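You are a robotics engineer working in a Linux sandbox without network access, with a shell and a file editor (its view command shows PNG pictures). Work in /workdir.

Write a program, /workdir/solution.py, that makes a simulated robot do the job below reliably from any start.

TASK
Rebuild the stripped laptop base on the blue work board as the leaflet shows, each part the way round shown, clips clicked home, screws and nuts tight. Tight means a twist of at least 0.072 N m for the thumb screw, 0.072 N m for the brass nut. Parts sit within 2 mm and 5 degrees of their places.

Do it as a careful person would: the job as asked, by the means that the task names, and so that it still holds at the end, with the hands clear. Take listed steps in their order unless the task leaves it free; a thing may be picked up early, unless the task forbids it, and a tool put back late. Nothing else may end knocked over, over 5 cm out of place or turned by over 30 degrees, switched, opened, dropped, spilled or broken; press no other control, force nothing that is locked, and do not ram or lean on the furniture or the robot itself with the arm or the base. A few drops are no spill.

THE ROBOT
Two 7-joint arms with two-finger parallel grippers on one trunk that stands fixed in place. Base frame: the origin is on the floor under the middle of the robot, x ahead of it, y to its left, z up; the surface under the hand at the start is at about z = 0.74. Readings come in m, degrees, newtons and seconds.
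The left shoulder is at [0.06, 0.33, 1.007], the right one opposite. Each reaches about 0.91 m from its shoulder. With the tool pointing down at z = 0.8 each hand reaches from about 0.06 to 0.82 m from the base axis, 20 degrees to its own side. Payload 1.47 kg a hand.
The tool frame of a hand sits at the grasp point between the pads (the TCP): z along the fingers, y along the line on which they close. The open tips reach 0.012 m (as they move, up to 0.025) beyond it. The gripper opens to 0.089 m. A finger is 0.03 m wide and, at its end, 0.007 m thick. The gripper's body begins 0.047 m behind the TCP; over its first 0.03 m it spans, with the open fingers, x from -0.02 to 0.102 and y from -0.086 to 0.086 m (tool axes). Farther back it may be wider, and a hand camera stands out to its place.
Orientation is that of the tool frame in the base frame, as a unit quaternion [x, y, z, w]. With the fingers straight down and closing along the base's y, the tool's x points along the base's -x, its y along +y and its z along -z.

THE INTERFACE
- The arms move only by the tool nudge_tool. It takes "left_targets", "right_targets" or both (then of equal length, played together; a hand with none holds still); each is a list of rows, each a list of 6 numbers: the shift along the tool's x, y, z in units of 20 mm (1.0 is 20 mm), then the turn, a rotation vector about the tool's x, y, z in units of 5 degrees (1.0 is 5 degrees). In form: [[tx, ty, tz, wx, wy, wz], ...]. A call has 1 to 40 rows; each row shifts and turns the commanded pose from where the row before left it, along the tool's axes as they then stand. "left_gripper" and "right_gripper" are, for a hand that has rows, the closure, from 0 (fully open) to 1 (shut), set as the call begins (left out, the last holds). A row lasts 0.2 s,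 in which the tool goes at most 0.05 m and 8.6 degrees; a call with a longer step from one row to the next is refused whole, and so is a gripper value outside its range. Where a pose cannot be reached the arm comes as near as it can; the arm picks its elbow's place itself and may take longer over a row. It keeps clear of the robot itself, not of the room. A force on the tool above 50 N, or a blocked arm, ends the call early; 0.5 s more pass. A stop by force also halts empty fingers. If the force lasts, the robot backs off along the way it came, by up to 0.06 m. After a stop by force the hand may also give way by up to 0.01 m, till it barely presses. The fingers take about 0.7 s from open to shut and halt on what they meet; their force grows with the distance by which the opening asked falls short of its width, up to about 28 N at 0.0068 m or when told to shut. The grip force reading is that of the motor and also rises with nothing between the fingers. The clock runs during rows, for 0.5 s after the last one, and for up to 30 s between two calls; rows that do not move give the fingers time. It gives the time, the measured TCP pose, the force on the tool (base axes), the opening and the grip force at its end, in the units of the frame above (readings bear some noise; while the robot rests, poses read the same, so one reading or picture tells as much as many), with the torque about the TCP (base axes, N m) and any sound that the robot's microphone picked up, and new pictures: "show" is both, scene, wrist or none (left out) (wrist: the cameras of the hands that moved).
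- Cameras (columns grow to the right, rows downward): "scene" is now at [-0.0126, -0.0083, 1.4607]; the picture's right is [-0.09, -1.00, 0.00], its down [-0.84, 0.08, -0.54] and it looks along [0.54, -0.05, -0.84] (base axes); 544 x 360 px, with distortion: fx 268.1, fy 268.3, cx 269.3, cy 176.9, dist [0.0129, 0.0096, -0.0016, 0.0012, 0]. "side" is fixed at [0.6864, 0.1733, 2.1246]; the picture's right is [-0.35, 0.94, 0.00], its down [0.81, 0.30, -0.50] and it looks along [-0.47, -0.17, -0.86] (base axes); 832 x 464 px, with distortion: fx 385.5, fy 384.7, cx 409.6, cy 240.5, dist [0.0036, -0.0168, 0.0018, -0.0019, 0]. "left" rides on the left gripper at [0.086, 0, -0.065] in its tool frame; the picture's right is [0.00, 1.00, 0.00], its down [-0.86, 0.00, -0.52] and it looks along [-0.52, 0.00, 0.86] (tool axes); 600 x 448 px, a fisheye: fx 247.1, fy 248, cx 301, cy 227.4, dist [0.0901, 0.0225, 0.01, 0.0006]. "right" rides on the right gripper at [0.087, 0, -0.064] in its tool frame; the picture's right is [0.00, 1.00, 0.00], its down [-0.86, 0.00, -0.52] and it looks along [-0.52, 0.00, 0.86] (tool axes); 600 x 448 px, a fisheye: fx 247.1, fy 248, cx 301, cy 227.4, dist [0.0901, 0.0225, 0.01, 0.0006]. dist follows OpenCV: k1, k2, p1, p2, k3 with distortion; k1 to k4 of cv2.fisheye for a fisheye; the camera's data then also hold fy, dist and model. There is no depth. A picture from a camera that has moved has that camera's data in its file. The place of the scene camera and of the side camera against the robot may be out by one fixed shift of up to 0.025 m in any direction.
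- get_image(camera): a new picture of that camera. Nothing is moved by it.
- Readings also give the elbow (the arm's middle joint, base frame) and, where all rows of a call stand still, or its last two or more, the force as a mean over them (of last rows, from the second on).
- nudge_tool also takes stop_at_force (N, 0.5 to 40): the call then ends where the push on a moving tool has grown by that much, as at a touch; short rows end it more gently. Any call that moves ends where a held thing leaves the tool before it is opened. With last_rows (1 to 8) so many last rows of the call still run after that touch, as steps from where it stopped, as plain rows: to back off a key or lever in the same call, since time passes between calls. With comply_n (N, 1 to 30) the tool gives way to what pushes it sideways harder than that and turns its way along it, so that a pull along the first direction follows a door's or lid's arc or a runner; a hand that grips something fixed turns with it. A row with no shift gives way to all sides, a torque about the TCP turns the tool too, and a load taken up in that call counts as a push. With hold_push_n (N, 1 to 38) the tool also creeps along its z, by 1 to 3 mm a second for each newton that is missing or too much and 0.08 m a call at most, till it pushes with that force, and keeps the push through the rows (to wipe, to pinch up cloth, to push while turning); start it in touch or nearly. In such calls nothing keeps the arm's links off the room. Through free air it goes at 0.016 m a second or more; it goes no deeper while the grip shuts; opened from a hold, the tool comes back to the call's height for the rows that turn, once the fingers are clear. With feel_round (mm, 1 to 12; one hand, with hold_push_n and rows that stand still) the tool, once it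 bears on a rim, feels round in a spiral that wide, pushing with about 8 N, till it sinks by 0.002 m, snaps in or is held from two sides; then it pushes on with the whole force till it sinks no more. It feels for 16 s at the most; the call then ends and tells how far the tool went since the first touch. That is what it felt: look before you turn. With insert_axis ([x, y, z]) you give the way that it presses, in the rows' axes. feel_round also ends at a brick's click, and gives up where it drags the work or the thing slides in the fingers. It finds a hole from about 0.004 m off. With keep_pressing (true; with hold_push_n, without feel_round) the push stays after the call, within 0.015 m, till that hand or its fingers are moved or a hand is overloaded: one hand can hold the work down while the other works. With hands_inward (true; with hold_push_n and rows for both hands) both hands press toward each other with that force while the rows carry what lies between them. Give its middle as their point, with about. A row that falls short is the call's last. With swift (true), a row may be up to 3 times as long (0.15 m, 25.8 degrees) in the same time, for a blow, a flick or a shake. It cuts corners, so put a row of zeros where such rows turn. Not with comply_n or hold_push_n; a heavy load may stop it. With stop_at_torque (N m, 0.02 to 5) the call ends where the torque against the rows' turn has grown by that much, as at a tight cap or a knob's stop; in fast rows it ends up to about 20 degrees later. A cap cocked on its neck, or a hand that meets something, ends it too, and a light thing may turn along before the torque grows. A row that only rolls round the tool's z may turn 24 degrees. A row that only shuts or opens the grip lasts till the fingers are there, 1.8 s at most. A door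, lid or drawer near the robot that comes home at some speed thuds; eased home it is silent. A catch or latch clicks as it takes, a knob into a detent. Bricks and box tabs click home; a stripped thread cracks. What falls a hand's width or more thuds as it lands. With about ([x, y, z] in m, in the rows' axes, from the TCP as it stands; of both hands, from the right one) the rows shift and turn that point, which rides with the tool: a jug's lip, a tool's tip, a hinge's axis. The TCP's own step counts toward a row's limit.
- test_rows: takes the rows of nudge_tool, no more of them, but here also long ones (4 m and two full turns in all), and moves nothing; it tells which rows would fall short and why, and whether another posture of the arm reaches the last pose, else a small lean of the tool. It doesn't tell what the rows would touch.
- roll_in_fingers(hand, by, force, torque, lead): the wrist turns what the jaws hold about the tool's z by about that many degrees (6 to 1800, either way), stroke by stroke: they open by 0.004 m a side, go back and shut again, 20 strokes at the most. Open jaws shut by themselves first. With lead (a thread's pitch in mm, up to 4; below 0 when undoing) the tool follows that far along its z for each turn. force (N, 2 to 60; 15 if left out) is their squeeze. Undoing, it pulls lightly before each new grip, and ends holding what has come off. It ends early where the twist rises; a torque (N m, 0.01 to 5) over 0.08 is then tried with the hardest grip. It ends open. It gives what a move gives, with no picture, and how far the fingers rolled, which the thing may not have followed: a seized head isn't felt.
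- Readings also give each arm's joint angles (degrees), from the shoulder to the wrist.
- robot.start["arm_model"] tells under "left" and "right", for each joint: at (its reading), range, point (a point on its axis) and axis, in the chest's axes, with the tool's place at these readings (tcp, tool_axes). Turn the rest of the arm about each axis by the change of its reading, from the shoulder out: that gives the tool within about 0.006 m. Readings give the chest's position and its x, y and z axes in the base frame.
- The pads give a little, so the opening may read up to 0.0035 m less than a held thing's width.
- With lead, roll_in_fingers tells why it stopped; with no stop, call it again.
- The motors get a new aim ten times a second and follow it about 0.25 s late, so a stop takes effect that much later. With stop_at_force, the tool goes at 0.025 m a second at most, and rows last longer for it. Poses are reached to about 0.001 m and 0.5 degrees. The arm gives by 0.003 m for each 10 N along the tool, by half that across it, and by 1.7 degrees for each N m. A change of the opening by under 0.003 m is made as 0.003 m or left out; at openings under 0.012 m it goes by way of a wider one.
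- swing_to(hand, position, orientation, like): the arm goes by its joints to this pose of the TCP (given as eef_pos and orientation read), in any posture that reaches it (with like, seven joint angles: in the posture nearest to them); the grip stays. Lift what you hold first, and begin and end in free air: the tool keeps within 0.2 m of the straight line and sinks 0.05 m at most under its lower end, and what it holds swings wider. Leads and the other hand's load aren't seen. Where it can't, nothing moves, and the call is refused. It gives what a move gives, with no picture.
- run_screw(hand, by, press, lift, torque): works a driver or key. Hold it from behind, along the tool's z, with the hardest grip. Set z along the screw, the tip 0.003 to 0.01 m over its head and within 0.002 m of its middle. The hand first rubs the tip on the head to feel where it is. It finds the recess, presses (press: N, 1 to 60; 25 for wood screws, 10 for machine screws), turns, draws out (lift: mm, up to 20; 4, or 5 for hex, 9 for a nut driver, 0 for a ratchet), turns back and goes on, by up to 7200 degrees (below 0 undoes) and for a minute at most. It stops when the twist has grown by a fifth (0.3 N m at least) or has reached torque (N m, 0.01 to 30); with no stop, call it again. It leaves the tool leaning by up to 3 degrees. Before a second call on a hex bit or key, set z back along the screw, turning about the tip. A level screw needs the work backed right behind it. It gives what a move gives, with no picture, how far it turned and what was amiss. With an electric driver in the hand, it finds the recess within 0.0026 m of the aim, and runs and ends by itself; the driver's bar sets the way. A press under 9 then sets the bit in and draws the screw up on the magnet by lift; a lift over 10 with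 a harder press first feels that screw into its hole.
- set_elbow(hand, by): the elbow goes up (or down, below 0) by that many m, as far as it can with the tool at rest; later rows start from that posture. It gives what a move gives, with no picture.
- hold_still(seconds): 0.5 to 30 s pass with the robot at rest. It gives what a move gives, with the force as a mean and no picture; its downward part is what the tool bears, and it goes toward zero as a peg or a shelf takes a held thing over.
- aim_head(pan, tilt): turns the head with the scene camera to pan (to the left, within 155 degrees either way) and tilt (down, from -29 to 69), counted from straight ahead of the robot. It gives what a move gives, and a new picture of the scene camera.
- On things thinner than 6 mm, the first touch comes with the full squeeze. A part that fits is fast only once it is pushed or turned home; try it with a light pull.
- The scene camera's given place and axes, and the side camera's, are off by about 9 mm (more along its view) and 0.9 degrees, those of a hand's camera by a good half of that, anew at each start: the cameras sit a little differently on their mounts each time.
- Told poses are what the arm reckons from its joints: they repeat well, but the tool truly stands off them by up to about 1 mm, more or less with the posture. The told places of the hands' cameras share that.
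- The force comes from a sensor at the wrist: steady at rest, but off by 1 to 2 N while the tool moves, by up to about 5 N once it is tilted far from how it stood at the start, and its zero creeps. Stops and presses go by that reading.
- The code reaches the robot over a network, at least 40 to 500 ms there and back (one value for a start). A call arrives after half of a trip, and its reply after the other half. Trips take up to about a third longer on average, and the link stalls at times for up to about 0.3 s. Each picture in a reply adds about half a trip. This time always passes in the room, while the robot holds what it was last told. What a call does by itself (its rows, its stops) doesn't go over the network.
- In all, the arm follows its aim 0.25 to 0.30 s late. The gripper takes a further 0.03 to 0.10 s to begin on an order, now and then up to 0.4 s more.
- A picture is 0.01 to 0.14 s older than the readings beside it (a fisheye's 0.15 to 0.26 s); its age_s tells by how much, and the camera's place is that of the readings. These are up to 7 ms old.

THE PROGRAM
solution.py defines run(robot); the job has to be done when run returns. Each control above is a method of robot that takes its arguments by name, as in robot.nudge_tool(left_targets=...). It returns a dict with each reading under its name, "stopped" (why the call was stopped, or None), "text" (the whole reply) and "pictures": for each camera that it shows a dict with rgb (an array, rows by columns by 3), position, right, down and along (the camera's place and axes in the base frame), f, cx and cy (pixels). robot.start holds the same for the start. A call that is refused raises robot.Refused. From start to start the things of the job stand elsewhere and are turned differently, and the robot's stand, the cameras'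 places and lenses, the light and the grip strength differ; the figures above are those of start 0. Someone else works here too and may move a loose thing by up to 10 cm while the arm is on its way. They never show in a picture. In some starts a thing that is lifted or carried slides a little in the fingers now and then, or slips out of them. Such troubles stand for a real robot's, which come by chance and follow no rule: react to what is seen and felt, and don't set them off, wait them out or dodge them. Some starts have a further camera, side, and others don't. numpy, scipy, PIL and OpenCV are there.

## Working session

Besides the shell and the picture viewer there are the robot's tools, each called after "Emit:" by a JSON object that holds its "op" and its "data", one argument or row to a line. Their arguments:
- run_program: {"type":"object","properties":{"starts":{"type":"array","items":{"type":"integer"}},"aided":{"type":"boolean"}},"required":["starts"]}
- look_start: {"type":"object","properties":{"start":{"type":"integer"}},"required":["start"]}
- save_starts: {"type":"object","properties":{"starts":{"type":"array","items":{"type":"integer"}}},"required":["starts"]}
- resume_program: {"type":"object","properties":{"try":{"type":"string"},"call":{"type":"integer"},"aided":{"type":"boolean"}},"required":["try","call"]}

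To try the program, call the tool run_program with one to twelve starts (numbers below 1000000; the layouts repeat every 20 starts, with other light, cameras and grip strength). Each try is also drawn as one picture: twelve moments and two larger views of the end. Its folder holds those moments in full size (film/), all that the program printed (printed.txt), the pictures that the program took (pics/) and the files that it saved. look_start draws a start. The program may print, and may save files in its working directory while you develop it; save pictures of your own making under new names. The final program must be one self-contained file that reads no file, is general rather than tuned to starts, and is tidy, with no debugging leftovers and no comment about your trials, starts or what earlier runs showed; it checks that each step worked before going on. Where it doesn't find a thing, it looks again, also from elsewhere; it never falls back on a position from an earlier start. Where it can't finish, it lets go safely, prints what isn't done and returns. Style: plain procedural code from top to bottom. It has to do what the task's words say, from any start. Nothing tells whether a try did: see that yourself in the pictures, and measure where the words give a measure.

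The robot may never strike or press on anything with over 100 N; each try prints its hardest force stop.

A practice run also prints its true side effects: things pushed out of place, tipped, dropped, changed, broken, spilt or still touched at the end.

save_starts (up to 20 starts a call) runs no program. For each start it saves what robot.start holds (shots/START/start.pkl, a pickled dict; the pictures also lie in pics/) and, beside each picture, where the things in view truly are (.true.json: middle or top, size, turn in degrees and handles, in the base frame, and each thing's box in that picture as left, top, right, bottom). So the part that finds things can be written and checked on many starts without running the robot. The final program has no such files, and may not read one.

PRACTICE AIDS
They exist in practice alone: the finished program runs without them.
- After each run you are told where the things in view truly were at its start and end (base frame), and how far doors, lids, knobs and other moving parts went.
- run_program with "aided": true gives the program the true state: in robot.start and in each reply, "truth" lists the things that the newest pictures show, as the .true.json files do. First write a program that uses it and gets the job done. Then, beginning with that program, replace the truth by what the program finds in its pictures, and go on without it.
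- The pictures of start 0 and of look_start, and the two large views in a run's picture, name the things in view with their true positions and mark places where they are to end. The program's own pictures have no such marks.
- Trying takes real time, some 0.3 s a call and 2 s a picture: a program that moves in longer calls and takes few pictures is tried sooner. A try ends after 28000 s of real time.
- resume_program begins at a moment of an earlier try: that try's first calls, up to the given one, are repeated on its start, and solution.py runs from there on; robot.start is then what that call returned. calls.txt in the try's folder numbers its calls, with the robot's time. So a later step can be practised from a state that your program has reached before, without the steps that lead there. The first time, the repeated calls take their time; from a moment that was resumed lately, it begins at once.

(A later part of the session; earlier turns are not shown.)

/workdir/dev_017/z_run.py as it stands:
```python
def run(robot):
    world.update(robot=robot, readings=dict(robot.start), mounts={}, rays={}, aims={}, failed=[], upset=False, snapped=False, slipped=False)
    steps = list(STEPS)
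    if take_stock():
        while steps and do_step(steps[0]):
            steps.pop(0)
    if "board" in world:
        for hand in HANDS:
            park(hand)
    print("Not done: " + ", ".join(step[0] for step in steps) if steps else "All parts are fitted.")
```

```bash
cd /workdir/dev; ls -la *.py *.sh; cat p7_plan.py
```

```text
-rw-r--r-- 1 agent agent   4991 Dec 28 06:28 ba.py
-rw-r--r-- 1 agent agent   2895 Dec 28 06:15 base.py
-rw-r--r-- 1 agent agent    182 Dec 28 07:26 build.sh
-rw-r--r-- 1 agent agent   1142 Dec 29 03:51 cams.py
-rw-r--r-- 1 agent agent   3184 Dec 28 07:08 colstat.py
-rw-r--r-- 1 agent agent 125394 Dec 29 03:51 core.py
-rw-r--r-- 1 agent agent   1809 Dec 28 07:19 cs2.py
-rw-r--r-- 1 agent agent   4673 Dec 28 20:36 data.py
-rw-r--r-- 1 agent agent  11699 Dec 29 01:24 devhead.py
-rw-r--r-- 1 agent agent   6912 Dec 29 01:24 e1.py
-rw-r--r-- 1 agent agent   1838 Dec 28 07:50 e2.py
-rw-r--r-- 1 agent agent   1016 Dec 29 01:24 e_run.py
-rw-r--r-- 1 agent agent    353 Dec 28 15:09 ed.py
-rw-r--r-- 1 agent agent   1265 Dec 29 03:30 edges.py
-rw-r--r-- 1 agent agent   1762 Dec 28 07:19 gt.py
-rw-r--r-- 1 agent agent    473 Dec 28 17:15 jj.py
-rw-r--r-- 1 agent agent    694 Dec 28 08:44 jt.py
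-rw-r--r-- 1 agent agent    450 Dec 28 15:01 lg.sh
-rw-r--r-- 1 agent agent   1053 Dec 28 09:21 lint.py
-rw-r--r-- 1 agent agent   4047 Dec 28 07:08 mfit.py
-rw-r--r-- 1 agent agent    177 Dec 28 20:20 mk.sh
-rw-r--r-- 1 agent agent   1721 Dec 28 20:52 mkrun.py
-rw-r--r-- 1 agent agent   1622 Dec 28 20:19 mkset.py
-rw-r--r-- 1 agent agent   1404 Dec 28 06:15 mot.py
-rw-r--r-- 1 agent agent   2915 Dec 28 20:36 p1_geom.py
-rw-r--r-- 1 agent agent  12507 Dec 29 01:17 p2_models.py
-rw-r--r-- 1 agent agent   1902 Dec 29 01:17 p2b_colour.py
-rw-r--r-- 1 agent agent   1477 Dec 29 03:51 p2c_tones.py
-rw-r--r-- 1 agent agent   8689 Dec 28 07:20 p3_fit.py
-rw-r--r-- 1 agent agent   8888 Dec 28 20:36 p4_robot.py
-rw-r--r-- 1 agent agent  26582 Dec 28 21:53 p5_look.py
-rw-r--r-- 1 agent agent      0 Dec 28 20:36 p5b_fallen.py
-rw-r--r-- 1 agent agent   1768 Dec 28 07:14 p6_calib.py
-rw-r--r-- 1 agent agent  15926 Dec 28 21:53 p7_plan.py
-rw-r--r-- 1 agent agent  13730 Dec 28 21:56 p8_about.py
-rw-r--r-- 1 agent agent  31010 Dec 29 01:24 p9_handle.py
-rw-r--r-- 1 agent agent    973 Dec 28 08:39 rep.py
-rw-r--r-- 1 agent agent    457 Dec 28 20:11 rg.sh
-rw-r--r-- 1 agent agent    413 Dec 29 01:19 rp.py
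-rw-r--r-- 1 agent agent   1437 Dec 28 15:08 sd.py
-rw-r--r-- 1 agent agent    556 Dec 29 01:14 sm.py
-rw-r--r-- 1 agent agent    216 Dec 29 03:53 t.py
-rw-r--r-- 1 agent agent   2238 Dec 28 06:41 t1.py
-rw-r--r-- 1 agent agent   1265 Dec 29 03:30 t2.py
-rw-r--r-- 1 agent agent    973 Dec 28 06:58 t2h.py
-rw-r--r-- 1 agent agent    628 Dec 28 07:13 tc.py
-rw-r--r-- 1 agent agent    710 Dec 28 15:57 td.py
-rw-r--r-- 1 agent agent   1699 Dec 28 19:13 tdrag.py
-rw-r--r-- 1 agent agent   1791 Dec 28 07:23 tf.py
-rw-r--r-- 1 agent agent   1667 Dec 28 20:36 tfall.py
-rw-r--r-- 1 agent agent   1755 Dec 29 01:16 tj.py
-rw-r--r-- 1 agent agent   1578 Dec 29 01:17 tj2.py
-rw-r--r-- 1 agent agent   1224 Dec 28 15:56 tk.py
-rw-r--r-- 1 agent agent   2006 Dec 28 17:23 ts.py
-rw-r--r-- 1 agent agent   1225 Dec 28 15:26 tsl.py
-rw-r--r-- 1 agent agent   1509 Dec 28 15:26 tsl2.py
-rw-r--r-- 1 agent agent   1151 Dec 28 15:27 tsl3.py
-rw-r--r-- 1 agent agent    757 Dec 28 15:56 tsl4.py
-rw-r--r-- 1 agent agent   3695 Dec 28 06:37 view.py
-rw-r--r-- 1 agent agent    590 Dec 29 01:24 z_run.py
# ---------------------------------------------------------------- what goes where, and how it is held

# The leaflet's steps: each part, what it is fitted to, and its place there.
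STEPS = [
    ("fan", "base", (68, -104, 1.5)),
    ("speaker", "base", (-90, 100, 0)),
    ("speaker", "base", (-90, -100, 0)),
    ("drive", "base", (-22, 80, 0.8)),
    ("switch card", "base", (35, 85, 4.7)),
    ("port card", "base", (-25, 134, 4.7)),
    ("jack", "base", (36.3, 138.5, 0)),
    ("mainboard", "base", (-18, -58, 7)),
    ("screw", "mainboard", (-46, 80, 1.6)),
    ("screw", "mainboard", (46, -8, 1.6)),
    ("processor", "mainboard", (10, -34, 4.6)),
    ("heat sink", "mainboard", (10, -34, 9)),
    ("nut", "mainboard", (10, -6, 10.6)),
    ("nut", "mainboard", (10, -62, 10.6)),
    ("memory", "mainboard", (24, 38, 4.6)),
    ("memory", "mainboard", (-28, 38, 4.6)),
    ("cell", "mainboard", (-32, -59, 3.6)),
    ("radio card", "mainboard", (-34, -26, 4.6)),
    ("battery", "base", (76, 34, 0)),
]

# How a part is lowered: the height of its guides or pegs over the seat, the force that ends the way down,
# and the greatest height over the seat at which it is let go.
ENTRIES = {
    "fan": (10, 9, 1.5), "speaker": (9, 7, 1.5), "drive": (5, 9, 2.6), "switch card": (6, 7, 1.5), "port card": (6, 7, 1.5),
    "jack": (4.5, 9, 3), "mainboard": (8, 7, 1.8), "screw": (6, 4, 3.2), "processor": (6, 4, 7), "heat sink": (14, 5, 2.6),
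    "nut": (7.5, 4, 4.2), "memory": (3, 6, 1.8), "cell": (4.5, 4, 5), "radio card": (3.5, 4, 3.5), "battery": (7, 9, 2.6),
}

# Grips in the part's frame, the best first: x, y and height of the fingertips, bearing of the closing line, width.
GRIPS = {
    "fan": [(0, 0, 6, 90, 56)],
    "speaker": [(0, y, z, 0, 16) for z in (5.5, 8.5) for y in (0, 7, -7)] + [(0, 0, 9.7, 90, 48)],
    "drive": [(0, 0, 2.5, 90, 54), (0, 0, 4.5, 90, 54)],
    "switch card": [(0, 0, 3.2, 0, 14)],
    "port card": [(0, 4, 2.8, 90, 14)],
    "jack": [(-6, 0, 6, 90, 16), (0, -9, 7.8, 0, 14), (-10, 0, 6, 90, 16)],
    "mainboard": [(10, -34, 9.2, 90, 59)],
    "screw": [(0, 0, 6, 0, 12.3)],
    "processor": [(0, 0, -1, 0, 35)],
    "heat sink": [(1.5, 0, 2, 90, 5.8)],
    "nut": [(0, 0, 4, 0, 12.4)],
    "memory": [(0, y, 0.3, 0, 30) for y in (0, 8, -8)],
    "cell": [(0, 3, -0.3, 0, 20)],
    "radio card": [(0, 0, -0.3, 90, 30)],
    "battery": [(0, y, 9, 0, 48) for y in (0, 15, -15)],
}

# The turns about its upright axis with which a part fits equally well, with room for the fingers.
TURNS = {"speaker": (0, 180), "switch card": (0, 180), "screw": range(0, 360, 30), "nut": range(0, 360, 30)}

# Where the fingertips press a part home: bearing of the closing line, gap, and height of the part's top.
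# The drive is pressed at its edges only.
PRESSES = {
    "fan": (90, 38, 10), "drive": (90, 46, 8), "jack": (0, 0, 13), "processor": (0, 0, 2.7), "memory": (90, 20, 4.2),
    "cell": (90, 0, 3.2), "radio card": (0, 0, 2.9), "battery": (90, 60, 18), "speaker": (90, 30, 13),
}

CLIPPED = ("fan", "drive", "jack", "memory", "cell", "radio card", "battery")

THREADED = ("screw", "nut")

# Parts that are held too lightly to be rubbed about on their seats.
LIGHTLY_HELD = ("processor", "cell", "radio card")

# Parts that may be dragged along under the fingertips.
DRAGGED = ("speaker", "port card", "jack", "screw", "processor", "nut", "memory", "cell", "radio card")

# The parts that lie on pads at first, and how far above the board that keeps them.
RESTS = {"mainboard": 14, "heat sink": 0, "memory": 8, "port card": 8, "switch card": 8, "processor": 8, "radio card": 8, "cell": 8}

# In a hand-over, how far a thing's top stands out of the one hand, and how much of that the other takes.
OFFERED, TAKEN = 5.0, 3.8


def on_board(x, y, z):
    return carry(world["board"]["pose"], [x, y, z])


def host_of(step):
    return next(thing for thing in built() if thing["name"] == step[1])


def seat_of(step):
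    return host_of(step)["pose"] @ shift(*step[2])


def all_but(thing):
    return [other for other in world["things"] if other is not thing]


@functools.cache
def finger_points(width, gap, margin):
    """Points on the space that the fingers sweep as they close from a gap to a width: under their tips, then higher up."""
    xs = np.linspace(-15 - margin, 15 + margin, 13)
    ys = np.linspace(width / 2 + 1, gap / 2 + 7 + margin, 6)
    tip = tip_length(width)
    points = [(x, y, tip) for x in xs for y in ys] + [(x, y, tip - back) for x in xs[[0, -1]] for y in ys for back in (5, 10, 20, 30)]
    return np.array([(x, side * y, z) for x, y, z in points + [(102, 30, -45), (0, 86, -45)] for side in (1, -1)])


def fingertip_points(width, gap):
    return finger_points(width, gap, 0)[:2 * 13 * 6]


def crowding(tool, width, gap, tops):
    """A cost for fingers that would come down on or close to something."""
    cost = 0.0
    for margin, weight in ((0.5, 30), (2.5, 2)):
        points = carry(tool, finger_points(width, gap, margin))
        depths = tops(points) + 0.2 - points[:, 2]
        cost += weight * (np.clip(depths.max(), 0, 1) + np.mean(np.clip(depths, 0, 4)))
    return cost


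def strain(hand, tool):
    """A cost for a pose at or beyond the limits of an arm, near the other arm's shoulder, or with the camera near the leaflet."""
    distance, across = (from_shoulder(whose, tool[:3, 3] - 150 * tool[:3, 2] * [1, 1, 0])[0] for whose in (hand, other_hand(hand)))
    beyond = carry(inverse(world["board"]["pose"]) @ tool, [110, 0, -65])[0] - 200
    twist = abs(wrist_angle(hand, tool) - 180)
    return (2 * max(distance - REACH, 0) + 0.02 * max(distance - 600, 0) + 0.04 * max(230 - distance, 0) + 0.15 * max(220 - across, 0)
            + 5 * max(twist - 168, 0) + 0.06 * max(twist - 140, 0) + max(beyond, 0))


def effort(hand, tool):
    return strain(hand, tool) + abs(wrist_angle(hand, tool) - present_wrist_angle(hand)) / 90


def setbacks(tool, gap):
    """A cost for a grip that is like those that have failed."""
    cost = 0
    for failed, failed_gap in world["failed"]:
        distance = math.dist(tool[:3, 3], failed[:3, 3])
        if distance < 13 and abs(tool[:3, 1] @ failed[:3, 1]) > 0.93:
            cost += 10 if distance < 2.5 and gap > failed_gap - 0.5 else 7
    return cost


def grip_pose(grip, flip):
    """The tool's pose in the frame of the part that it holds."""
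    x, y, tip, bearing, width = grip
    return shift(x, y, tip + tip_length(width - 1)) @ turn("z", bearing + 90 + flip) @ DOWN


def best_turn(name, hand, seat, held, wrist):
    """The cost and the turn of the best way for a hand to bring a part on to its seat."""
    ends = {angle: seat @ turn("z", angle) @ held for angle in TURNS.get(name, (0,))}
    return min((strain(hand, end) + abs(wrist_angle(hand, end) - wrist) / 90, angle) for angle, end in ends.items())


def upright_plans(thing, seat, hand):
    """Ways to take a thing from above: to put it on its seat, or else to move it to where it is better had."""
    name = thing["name"]
    spins = range(0, 360, 30) if name in ROUND else [0]
    for angle, (rank, grip), flip in itertools.product(spins, enumerate(GRIPS[name]), (0, 180)):
        pose, held = thing["pose"] @ turn("z", angle), grip_pose(grip, flip)
        cost = best_turn(name, hand, seat, held, wrist_angle(hand, pose @ held))[0]
        yield {"pose": pose, "held": held, "width": grip[4], "purpose": "put" if cost < 25 else "move", "cost": min(cost, 25) + 0.6 * rank}


def square_axes(thing):
    """The tool's axes, in a thing's frame, for each way to come from above and square to the thing's sides."""
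    down = -laid_flat(thing["name"], thing["pose"])[2, :3]
    on_end = abs(down[2]) > 0.5
    first = frame([0, 0, 0], down, [1, 0, 0] if on_end else [0, 0, -1])
    return [first @ turn("z", angle) for angle in range(0, 360, 30 if on_end and thing["name"] in ROUND else 90)]


def handing_plans(thing):
    """Ways to take an overturned thing so that its top stays free for the other hand; of a thin thing, one end does."""
    name = thing["name"]
    for axes, rise in itertools.product(square_axes(thing), (-1, 0.3, 2.2, OFFERED - 0.8, 8.5)):
        corners = corners_of(SHAPES[name], inverse(axes))
        bottom, height = corners[:, 2].max(), np.ptp(corners[:, 2])
        held, met = (corners[corners[:, 2] < bottom - rise - over] for over in (1.1, -0.3))
        if rise > height * (0.45 if name in ROUND else 0.65) or np.ptp(met[:, 1]) > min(np.ptp(held[:, 1]) + 0.8, FULL_GAP - 4):
            continue
        width, y = np.ptp(held[:, 1]), (held[:, 1].min() + held[:, 1].max()) / 2
        face = held[np.abs(held[:, 1] - y) > width / 2 - 0.5, 0]
        middle, xs = (face.min() + face.max()) / 2, []
        if axes[2, 2] > 0.5 and rise == OFFERED - 0.8:
            xs = [middle]
        elif axes[2, 2] > 0.5 and height < OFFERED:
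            xs = [middle + 17, middle - 17]
        elif axes[2, 0] < -0.5 and np.ptp(corners[:, 0]) > OFFERED + 3:
            xs = [corners[:, 0].min() + OFFERED + 15]
        for x in xs:
            yield {"pose": thing["pose"], "held": axes @ shift(x, y, bottom - rise - tip_length(width - 1)), "width": width,
                   "purpose": "hand over", "cost": abs(rise - min(2.2, height - 4)) / 3}


def pinch(points, x, tip):
    """Fingers close on a thing's points, given in their axes. Returns their gap's middle and width and a cost for a poor hold, or None."""
    held, met = (points[(np.abs(points[:, 0] - x) < 15 + more) & (points[:, 2] < tip + more)] for more in (-0.8, 0.4))
    if len(held) < 4 or not 4 < np.ptp(met[:, 1]) < min(np.ptp(held[:, 1]) + 0.8, FULL_GAP - 4):
        return None
    width, y = np.ptp(held[:, 1]), (held[:, 1].min() + held[:, 1].max()) / 2
    touches = [held[side * (held[:, 1] - y) > width / 2 - 0.4] for side in (1, -1)]
    low, high = np.max([touch.min(0) for touch in touches], 0), np.min([touch.max(0) for touch in touches], 0)
    if low[0] > high[0] + 1 or low[2] > high[2] + 0.3 * width:
        return None
    return y, width, 4 * max(low[2] - tip + 3, 0) + 0.3 * abs(np.clip(0, low[0], high[0])) + 0.15 * abs(x)


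def moving_plans(thing):
    """Ways to take a thing as it lies, just to move it. If it is tilted, the tool may stand more upright than the thing."""
    edges = [edge for solid in SHAPES[thing["name"]] if not solid["printed"] for edge in solid["edges"]]
    rim = np.concatenate([np.linspace(start, end, 2 + int(math.dist(start, end) / 2)) for start, end, *_ in edges])
    down = -thing["pose"][2, :3]
    for square in square_axes(thing):
        for share in (0, 0.5, 1) if square[:3, 2] @ down < 0.99 else (0,):
            axes = frame(skin(thing["name"])[0].mean(0), share * down + (1 - share) * square[:3, 2], square[:3, 0])
            points = carry(inverse(axes), rim)
            for x, rise in itertools.product((0, 6, -6, 10, -10, 13, -13, 17, -17), (-1, 0.3, 1.3, 2.5, 4.2, 6, 7.7, 9.4, 11)):
                tip = points[np.abs(points[:, 0] - x) < 15, 2].max(initial=-99) - rise
                if hold := pinch(points, x, tip):
                    y, width, cost = hold
                    yield {"pose": thing["pose"], "held": axes @ shift(x, y, tip - tip_length(width - 1)), "width": width,
                           "purpose": "move", "cost": 27 + cost + 2 * share + 0.2 * abs(rise - 2)}


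def rate_plan(plan, tops):
    """A plan made complete: with the best opening, and with the fingertips on the ground if they come that near to it."""
    tips = carry(plan["tool"], fingertip_points(plan["width"], plan["width"] + 4))
    sunk = np.percentile(tops(tips) - tips[:, 2], 70)
    grounded = -0.8 < sunk < 2.2
    tool, rated_gaps = shift(0, 0, sunk * grounded) @ plan["tool"], []
    for play_room, extra in ((9, 0), (6, 0.7), (3.5, 2.5)):
        gap = min(plan["width"] + play_room, FULL_GAP)
        crowded = crowding(shift(0, 0, 0.8 * grounded) @ tool, plan["width"], gap, tops)
        rated_gaps.append((plan["cost"] + extra + crowded + setbacks(tool, gap) + 1.5 * max(sunk, 0) * grounded, gap, crowded))
    cost, gap, crowded = min(rated_gaps)
    return {**plan, "tool": tool, "held": inverse(plan["pose"]) @ tool, "cost": cost, "gap": gap, "grounded": grounded, "crowded": crowded > 15}


def plan_grasp(thing, seat, hands):
    """The best way to take a thing, with room for the fingers, or None."""
    name, plans, best = thing["name"], [], None
    others = [] if name in ("heat sink", "mainboard") else [*handing_plans(thing), *moving_plans(thing)]
    for hand in hands:
        onward = min(strain(other_hand(hand), upright(other_hand(hand), seat[:3, 3], 180)), 40) * (name in THREADED)
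        for plan in others + (list(upright_plans(thing, seat, hand)) if tilt_of(thing["pose"]) < 45 else []):
            tool = plan["pose"] @ plan["held"]
            cost = plan["cost"] + effort(hand, tool) + onward * (plan["purpose"] == "hand over")
            plans.append({**plan, "hand": hand, "tool": tool, "cost": cost})
    tops = terrain(all_but(thing), middle_of(name, thing["pose"]) + [[130], [-130]], [0])[0]
    for plan in sorted(plans, key=lambda plan: plan["cost"]):
        if best and plan["cost"] > best["cost"]:
            break
        plan = rate_plan(plan, tops)
        best = plan if best is None or plan["cost"] < best["cost"] else best
    return best


def underside(thing):
    """Points all over the lower surface of a thing as it lies."""
    points, faces, _ = skin(thing["name"])
    return carry(thing["pose"], points[unit(faces) @ thing["pose"][2, :3] < -0.3])


def plan_drag(thing, hand):
    """Where to set the shut fingertips on a thing, and the shift that takes it to more room without climbing over anything."""
    ways = np.array([[length * turn("z", bearing)[:3, 0] for length in range(0, 61, 6)] for bearing in range(0, 360, 15)])

    def depths(points, margin):
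        moved = ways[:, :, None] + np.expand_dims(points, (-3, -4))
        return highest_near(moved, all_but(thing), margin) - moved[..., 2]

    middle, tips, touches = middle_of(thing["name"], thing["pose"]), fingertip_points(-2, 0), []
    for wrist, offset in itertools.product(range(40, 321, 20), (0, 9, -9)):
        tool = upright(hand, middle, wrist) @ shift(offset, 0, 0)
        touches.append(shift(0, 0, heights_under(carry(tool, tips), [thing]).max() - carry(tool, tips)[0, 2]) @ tool)
    sunk = depths(underside(thing), 0).max(-1)
    sunk -= max(sunk[0, 0], 0)
    climbs = np.maximum(sunk - np.minimum.accumulate(np.maximum(sunk, -6), 1) - 1, 0)
    crowds = np.clip(depths(underside(thing), 11) - np.minimum(sunk, 0)[..., None], 0, 5).mean(-1)
    rubs = np.maximum(depths(np.array([carry(tool, tips[::3]) for tool in touches]), 2).max(-1) + 0.5, 0)
    costs = 3 * np.maximum.accumulate(climbs + rubs, -1) + 2 * crowds + 0.02 * np.linalg.norm(ways, axis=-1)
    costs += 0.3 * np.array([effort(hand, tool) + setbacks(tool, 0) for tool in touches])[:, None, None]
    touch, bearing, length = np.unravel_index(costs[..., 2:].argmin(), costs[..., 2:].shape)
    return touches[touch], ways[bearing, length + 2]


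def free_place(thing, hand, seat):
    """A point on the board with room round it for a thing and the fingers, within reach of both hands and near a seat."""
    hulls = [cv2.convexHull(corners_of(solids_of(other), other["pose"])[:, :2].astype(np.float32)) for other in all_but(thing)]
    needed = 35 + max(solid["radius"] + np.linalg.norm(solid["middle"][:2]) for solid in SHAPES[thing["name"]])

    def cost(point):
        room = min(-cv2.pointPolygonTest(hull, tuple(point[:2]), True) for hull in hulls)
        strains = [strain(h, upright(h, point, 180)) for h in HANDS]
        return max(needed - room, 0) + strains[HANDS.index(hand)] + min(sum(strains), 15) + 0.03 * math.dist(point, seat[:3, 3])

    return min((on_board(x, y, -3) for x in range(-165, 91, 15) for y in range(-390, 400, 15)), key=cost)
```

```bash
cd /workdir/dev; cat p8_about.py; cat z_run.py
```

```text
# ---------------------------------------------------------------- getting about

def within_reach(hand, pose, nearest=230):
    """The pose, moved to where the arm reaches with ease and keeps off the leaflet and the other arm's shoulder."""
    pose = pose.copy()
    pose[0, 3] = min(pose[0, 3], on_board(110, 0, 0)[0])
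    for whose, least, most in ((other_hand(hand), 200, np.inf), (hand, nearest, 690)):
        distance, bearing = from_shoulder(whose, pose[:3, 3])
        pose[:2, 3] += (np.clip(distance, least, most) - distance) * turn("z", bearing)[:2, 0]
    return pose


def overlooking(hand, point, height, wrist=None):
    """A pose from which the hand's camera sees the surroundings of a point."""
    wrist = 180 - 140 * side_of(hand) if wrist is None else wrist
    return within_reach(hand, upright(hand, [*point[:2], level_of_board() + height], wrist) @ shift(-40, 0, 0), 290)


def raised(pose, height):
    return shift(0, 0, max(level_of_board() + height - pose[2, 3], 0)) @ pose


def clear_of_things(pose, gap, room):
    """The pose, raised till the fingertips have some room under them."""
    points = carry(pose, finger_points(0, gap, 5))
    return shift(0, 0, max((heights_under(points, world["things"]) + room - points[:, 2]).max(), 0)) @ pose


def easy_wrist(hand):
    return float(np.clip(present_wrist_angle(hand), 60, 300))


def unwind(hand):
    """Goes up, and brings the arm into an easy posture."""
    move({hand: [raised(tool_pose(hand), 160)]})
    pose = within_reach(hand, upright(hand, tool_pose(hand)[:3, 3], easy_wrist(hand)), 350)
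    if not swing(hand, pose):
        move({hand: [pose]})
        if flipped(hand) or not close(tool_pose(hand), pose, 5, 3):
            any(swing(hand, parking_pose(hand, wrist, 260)) for wrist in (180, 90, 270))


def skimming(pose, thing, plan):
    """Stops on the way to a pose, or to just above it, that keep a held thing low over what lies under it."""
    corners = corners_of(SHAPES[thing["name"]])
    bulk = itertools.product(*[np.linspace(low, high, 2 + int((high - low) / 10)) for low, high in zip(corners.min(0), corners.max(0))])
    load = np.r_[carry(plan["grip"], list(bulk)), finger_points(plan["width"], plan["width"], 0)]
    stops = poses_through(plan["hand"], [pose], 20)
    points = np.array([carry(stop, load) for stop in stops])
    needs = (np.maximum(highest_near(points, all_but(thing), 8), level_of_board() + 9) + 7 - points[..., 2]).max(1)
    apart = np.abs(np.arange(len(stops))[:, None] - np.arange(len(stops)))
    lifts = (needs - 8 * np.maximum(apart - 1, 0)).max(1)
    return [shift(0, 0, max(lift, 0)) @ stop for lift, stop in zip(lifts, stops)]


def overhead(hand, pose, height):
    """Stops that lead up, across and down to a pose."""
    now = aim_of(hand)
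    stops = [] if close(shift(0, 0, pose[2, 3] - now[2, 3]) @ now, pose, 15, 15) else [raised(now, height), raised(pose, height)]
    return [stop for stop, end in zip(stops, (now, pose)) if stop[2, 3] > end[2, 3] + 1] + [pose]


def travel(hand, pose, gap=None, rest=2, height=85, load=None):
    """Goes to a pose, empty or with a load; if the arm's posture is in the way, it takes a better one and tries again."""
    for attempt in range(2):
        if attempt or wound_up(hand) or flipped(hand):
            note("UNWIND", attempt, inverse(pose) @ tool_pose(hand), reading(hand, "joint angles"))
            unwind(hand)
        stops = skimming(pose, *load) if load else overhead(hand, pose, height)
        reply = move({hand: stops}, None if gap is None else {hand: gap}, 25 if load else 45, rest)
        if close(tool_pose(hand), stops[-1], 5, 3) and not flipped(hand) or "left the tool" in reply["text"]:
            break


def parking_pose(hand, wrist, height=150):
    return upright(hand, [400, 520 * side_of(hand), level_of_board() + height], wrist)


def park(hand):
    pose = parking_pose(hand, easy_wrist(hand))
    if math.dist(tool_pose(hand)[:3, 3], pose[:3, 3]) > 60:
        travel(hand, pose, rest=0)


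# ---------------------------------------------------------------- learning where everything is

def find_base(views):
    sightings = [s for view in views for s in find("base", [view], (500, 0), (250, 400), 745, 3)]
    return max((s for s in sightings if s["rating"] > 1.5), key=rating_of, default=None)


def locate_base():
    """Finds the base in the first pictures, or else from higher up and farther back. Tells whether it did."""
    pictures = world["robot"].start["pictures"]
    base = find_base([make_view(hand, pictures[hand]) for hand in HANDS])
    for x, y in ((400, 150), (330, 200), (470, 130)):
        if base is None:
            move({hand: [shift(x, y * side_of(hand), 1040) @ DOWN] for hand in HANDS}, rest=2)
            base = find_base([look(hand) for hand in HANDS])
    if base is not None:
        note("base", base["pose"], base["rating"])
        base.update(pose=laid_flat("base", base["pose"]), fitted=True)
        world.update(base=base, things=[base], board={"name": "board", "pose": base["pose"]})
    return base is not None


def survey_middle(hand):
    views = []
    for x, y in ((-150, 70 * side_of(hand)), (-20, 0)):
        travel(hand, overlooking(hand, on_board(x, y, 0), 145), FULL_GAP)
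        views.append(look(hand))
    return views


def survey_ends():
    """Pictures of both ends of the board, taken with both hands at once."""
    views = []
    for x, y in ((-160, 400), (-160, 240), (-50, 240), (50, 240), (50, 400), (-50, 400)):
        move({hand: [overlooking(hand, on_board(x, y * side_of(hand), 0), 145)] for hand in HANDS}, dict.fromkeys(HANDS, FULL_GAP), rest=1)
        views += [look(hand) for hand in HANDS]
    return views


def calibrate(hand):
    """Looks at the bare base from many sides and touches its floor, to learn how the hand's camera sits.

    Returns two wide views of the base's surroundings, or None if the pictures don't agree."""
    views = survey_middle(hand)
    sightings = find("base", views[-1:], on_board(0, 0, 0)[:2], (30, 30), level_of_board(), 1) or [world["base"]]
    base = fit(SHAPES["base"], laid_flat("base", sightings[0]["pose"]), views, [9, 9, 9, 0.1, 0.1, 2], (12, 6, 3, 2))[0]
    for wrist in (140, 55, -30):
        move({hand: [upright(hand, carry(base, [-20, -55, 60]), 180 - side_of(hand) * wrist)]}, {hand: 0}, rest=2)
        views.append(look(hand))
    mount, base, agreement = solve_mount(views, base)
    note("mount", hand, mount[:3, 3], base, agreement)
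    if agreement < 0.3:
        return None
    pose = tool_pose(hand)
    pose[:2, 3] = carry(base, [-20, -55, 0])[:2]
    advance(hand, pose @ shift(0, 0, 60), 4)
    rise = tool_pose(hand)[2, 3] - tip_length(0) + 0.3 - carry(base, [-20, -55, 0])[2]
    world["mounts"][hand] = shift(0, 0, -rise) @ mount
    world["base"]["pose"] = world["board"]["pose"] = shift(0, 0, rise) @ base
    note("calibrated", hand, rise, world["base"]["pose"])
    travel(hand, parking_pose(hand, 180 - 140 * side_of(hand)), rest=0)
    return [remounted(view, world["mounts"][hand]) for view in views[:2]]


def doubt(name, pose):
    """How much speaks against a sighting: it is off the table or of a known thing, or a small thing would lie in another."""
    middle = middle_of(name, pose)
    x, y, _ = carry(inverse(world["board"]["pose"]), middle)
    if not (-238 < x < 170 and abs(y) < 550):
        return 10
    if any(thing["name"] == name and math.dist(middle_of(name, thing["pose"]), middle) < 10 for thing in world["things"]):
        return 10
    points = middle + [(3, 0, 0), (-3, 0, 0), (0, 3, 0), (0, -3, 0)]
    loose = [thing for thing in world["things"] if thing["name"] not in (name, "support") and not thing.get("fitted")]
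    return 1.5 * (name in SMALL and np.any(heights_under(points, loose) > max(middle[2], level_of_board() + 1)))


def search(name, views, count, centre, extent, heights):
    """The likeliest things of a kind within an extent of a centre, at about one of these heights over the board."""
    sightings = [s for height in heights for s in find(name, views, centre[:2], extent, level_of_board() + height, 2 + 3 * count)]
    for sighting in sightings:
        sighting.update(rating=sighting["rating"] - doubt(name, sighting["pose"]), misses=0, fumbles=0)
    found = []
    for _ in range(count):
        best = max(sightings, key=rating_of, default=None)
        if best and best["rating"] > (0.5 if name in GRIPS else 1.5):
            found.append(best)
            note("found", name, best["pose"], best["rating"])
            for view in views:
                explain([best], view, 300)
            sightings = [s for s in sightings if s is not best and (
                math.dist(middle_of(name, s["pose"]), middle_of(name, best["pose"])) > 3 * SHAPES[name][0]["radius"]
                or suitability(name, s["pose"], best_views(name, s["pose"], views, 3)) > 0.3)]
    return found


def pad_under(thing):
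    """The pad that a part lies on at first, and that stays behind as an obstacle."""
    corners = 0.7 * SHAPES[thing["name"]][0]["corners"]
    low, high = corners.min(0), corners.max(0)
    return {"name": "support", "pose": thing["pose"].copy(), "solids": [box(low[0], high[0], low[1], high[1], -20, -0.5, "pink")]}


def take_stock():
    """Finds the base, calibrates both hand cameras on it, and finds the parts. Tells whether it could."""
    if not locate_base():
        return False
    for hand in HANDS:
        pose = parking_pose(hand, 180 - 140 * side_of(hand), 200)
        if not swing(hand, pose):
            move({hand: [pose]})
    views = []
    for hand in HANDS:
        wide = calibrate(hand) or calibrate(hand)
        if wide is None:
            return False
        views += wide
    views += survey_ends()
    for view in views:
        view.pop("usual", None)
    world["board"]["pose"] = fit(SHAPES["board"], world["board"]["pose"], views, [2, 2, 0.01, 0.01, 0.01, 0.5], (5, 3, 2, 1.5))[0]
    for view in views:
        explain([world["base"]], view, 3000)
    for name in ("mainboard", "battery", "drive", "fan", "heat sink", "foam", "memory", "port card", "switch card",
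                 "processor", "radio card", "cell", "speaker", "nut", "jack", "sticker", "screw", "pad"):
        count = max(1, sum(step[0] == name for step in STEPS))
        found = search(name, views, count, on_board(-45, 0, 0), (190, 510), [RESTS.get(name, 0)])
        world["things"] += found + [pad_under(thing) for thing in found if name in RESTS]
    return True


def account_for(views, sought=None):
    """Marks the known things in the views: all of them, or those near a thing that is sought."""
    known = [other for other in all_but(sought) if other["name"] in SHAPES and (
        sought is None or math.dist(other["pose"][:2, 3], sought["pose"][:2, 3]) < 60 + SHAPES[other["name"]][0]["radius"])]
    for view in views:
        explain(known, view, 15)
    return views


def survey_round(point):
    """Pictures of the surroundings of a point, taken with the nearer hand."""
    hand, views = min(HANDS, key=lambda hand: from_shoulder(hand, point)[0]), []
    park(other_hand(hand))
    for offset in ((-50, -60, 0), (-50, 60, 0), (50, 60, 0), (50, -60, 0)):
        travel(hand, overlooking(hand, point + offset, 125, easy_wrist(hand)), FULL_GAP)
        views.append(look(hand))
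    return account_for(views)


def overview(hand):
    """A picture of the base and its surroundings from high above, always from the same place."""
    park(other_hand(hand))
    travel(hand, within_reach(hand, shift(*on_board(-40, 0, 172)) @ turn("z", 180) @ DOWN), FULL_GAP, 3)
    return look(hand)


def changed_places(name, before, after):
    """Points at which two overviews differ and the later one has a thing's colours, the clearest first."""
    grid = carry(world["board"]["pose"], np.mgrid[-220:150:1.25, -330:330:1.25, 0:1][..., 0].transpose(1, 2, 0))
    grid[..., 2] = highest_near(grid, built(), 2) + 2
    old, new = (cv2.GaussianBlur(sample(view["tones"], project(view, grid)), (0, 0), 0.8) for view in (before, after))
    beyond = np.maximum(new - cv2.dilate(old, np.ones((3, 3))), cv2.erode(old, np.ones((3, 3))) - new).clip(0)
    changes = np.clip(np.linalg.norm(beyond / [0.08, 0.07, 0.04], axis=-1) - 0.7, 0, 1)
    changes *= np.max([likeness(new, colour) for colour in set(skin(name)[2]) - {COLOUR_NAMES.index("any")}], 0)
    changes *= in_sight(after, grid.reshape(-1, 3)).reshape(changes.shape)
    size = np.sort(np.ptp(skin(name)[0], axis=0))
    changes = cv2.GaussianBlur(changes, (0, 0), math.sqrt(size[1] * size[2]) / 4)
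    for _ in range(3):
        place = grid.reshape(-1, 3)[changes.argmax()]
        note("change", place, changes.max())
        if changes.max() > 0.1:
            yield place
        changes[np.linalg.norm(grid - place, axis=-1) < 10 + 0.7 * size[2]] = 0


def look_for(name, point, before):
    """Yields sightings of a missing part: where the overview has changed, round a point, then ever farther off. The weak ones come last."""
    for place in changed_places(name, before, overview(before["camera"])):
        yield {"name": name, "pose": shift(*place - skin(name)[0].mean(0) * [1, 1, 0]), "rating": 2, "misses": 0, "fumbles": 0}
    centres, weak = [on_board(x, y, 0) for x in (-125, 35) for y in (-375, -125, 125, 375)], []
    for centre in [point] + sorted(centres, key=lambda centre: math.dist(centre, point)):
        found = search(name, survey_round(centre), 2, centre, (125, 140), (0, 10))
        weak += [sighting for sighting in found if sighting["rating"] <= 2]
        yield from (sighting for sighting in found if sighting["rating"] > 2)
    yield from sorted(weak, key=rating_of, reverse=True)[:3]




def run(robot):
    world.update(robot=robot, readings=dict(robot.start), mounts={}, rays={}, aims={}, failed=[], doubts=[],
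                 upset=False, snapped=False, slipped=False)
    steps = list(STEPS)
    if take_stock():
        while steps and do_step(steps[0]):
            steps.pop(0)
    if "board" in world:
        for hand in HANDS:
            park(hand)
    for step in world["doubts"]:
        print(f"A {step[0]} is in its seat, but could not be felt to be tight.")
    print("Not done: " + ", ".join(step[0] for step in steps) if steps else "All parts are fitted.")
```

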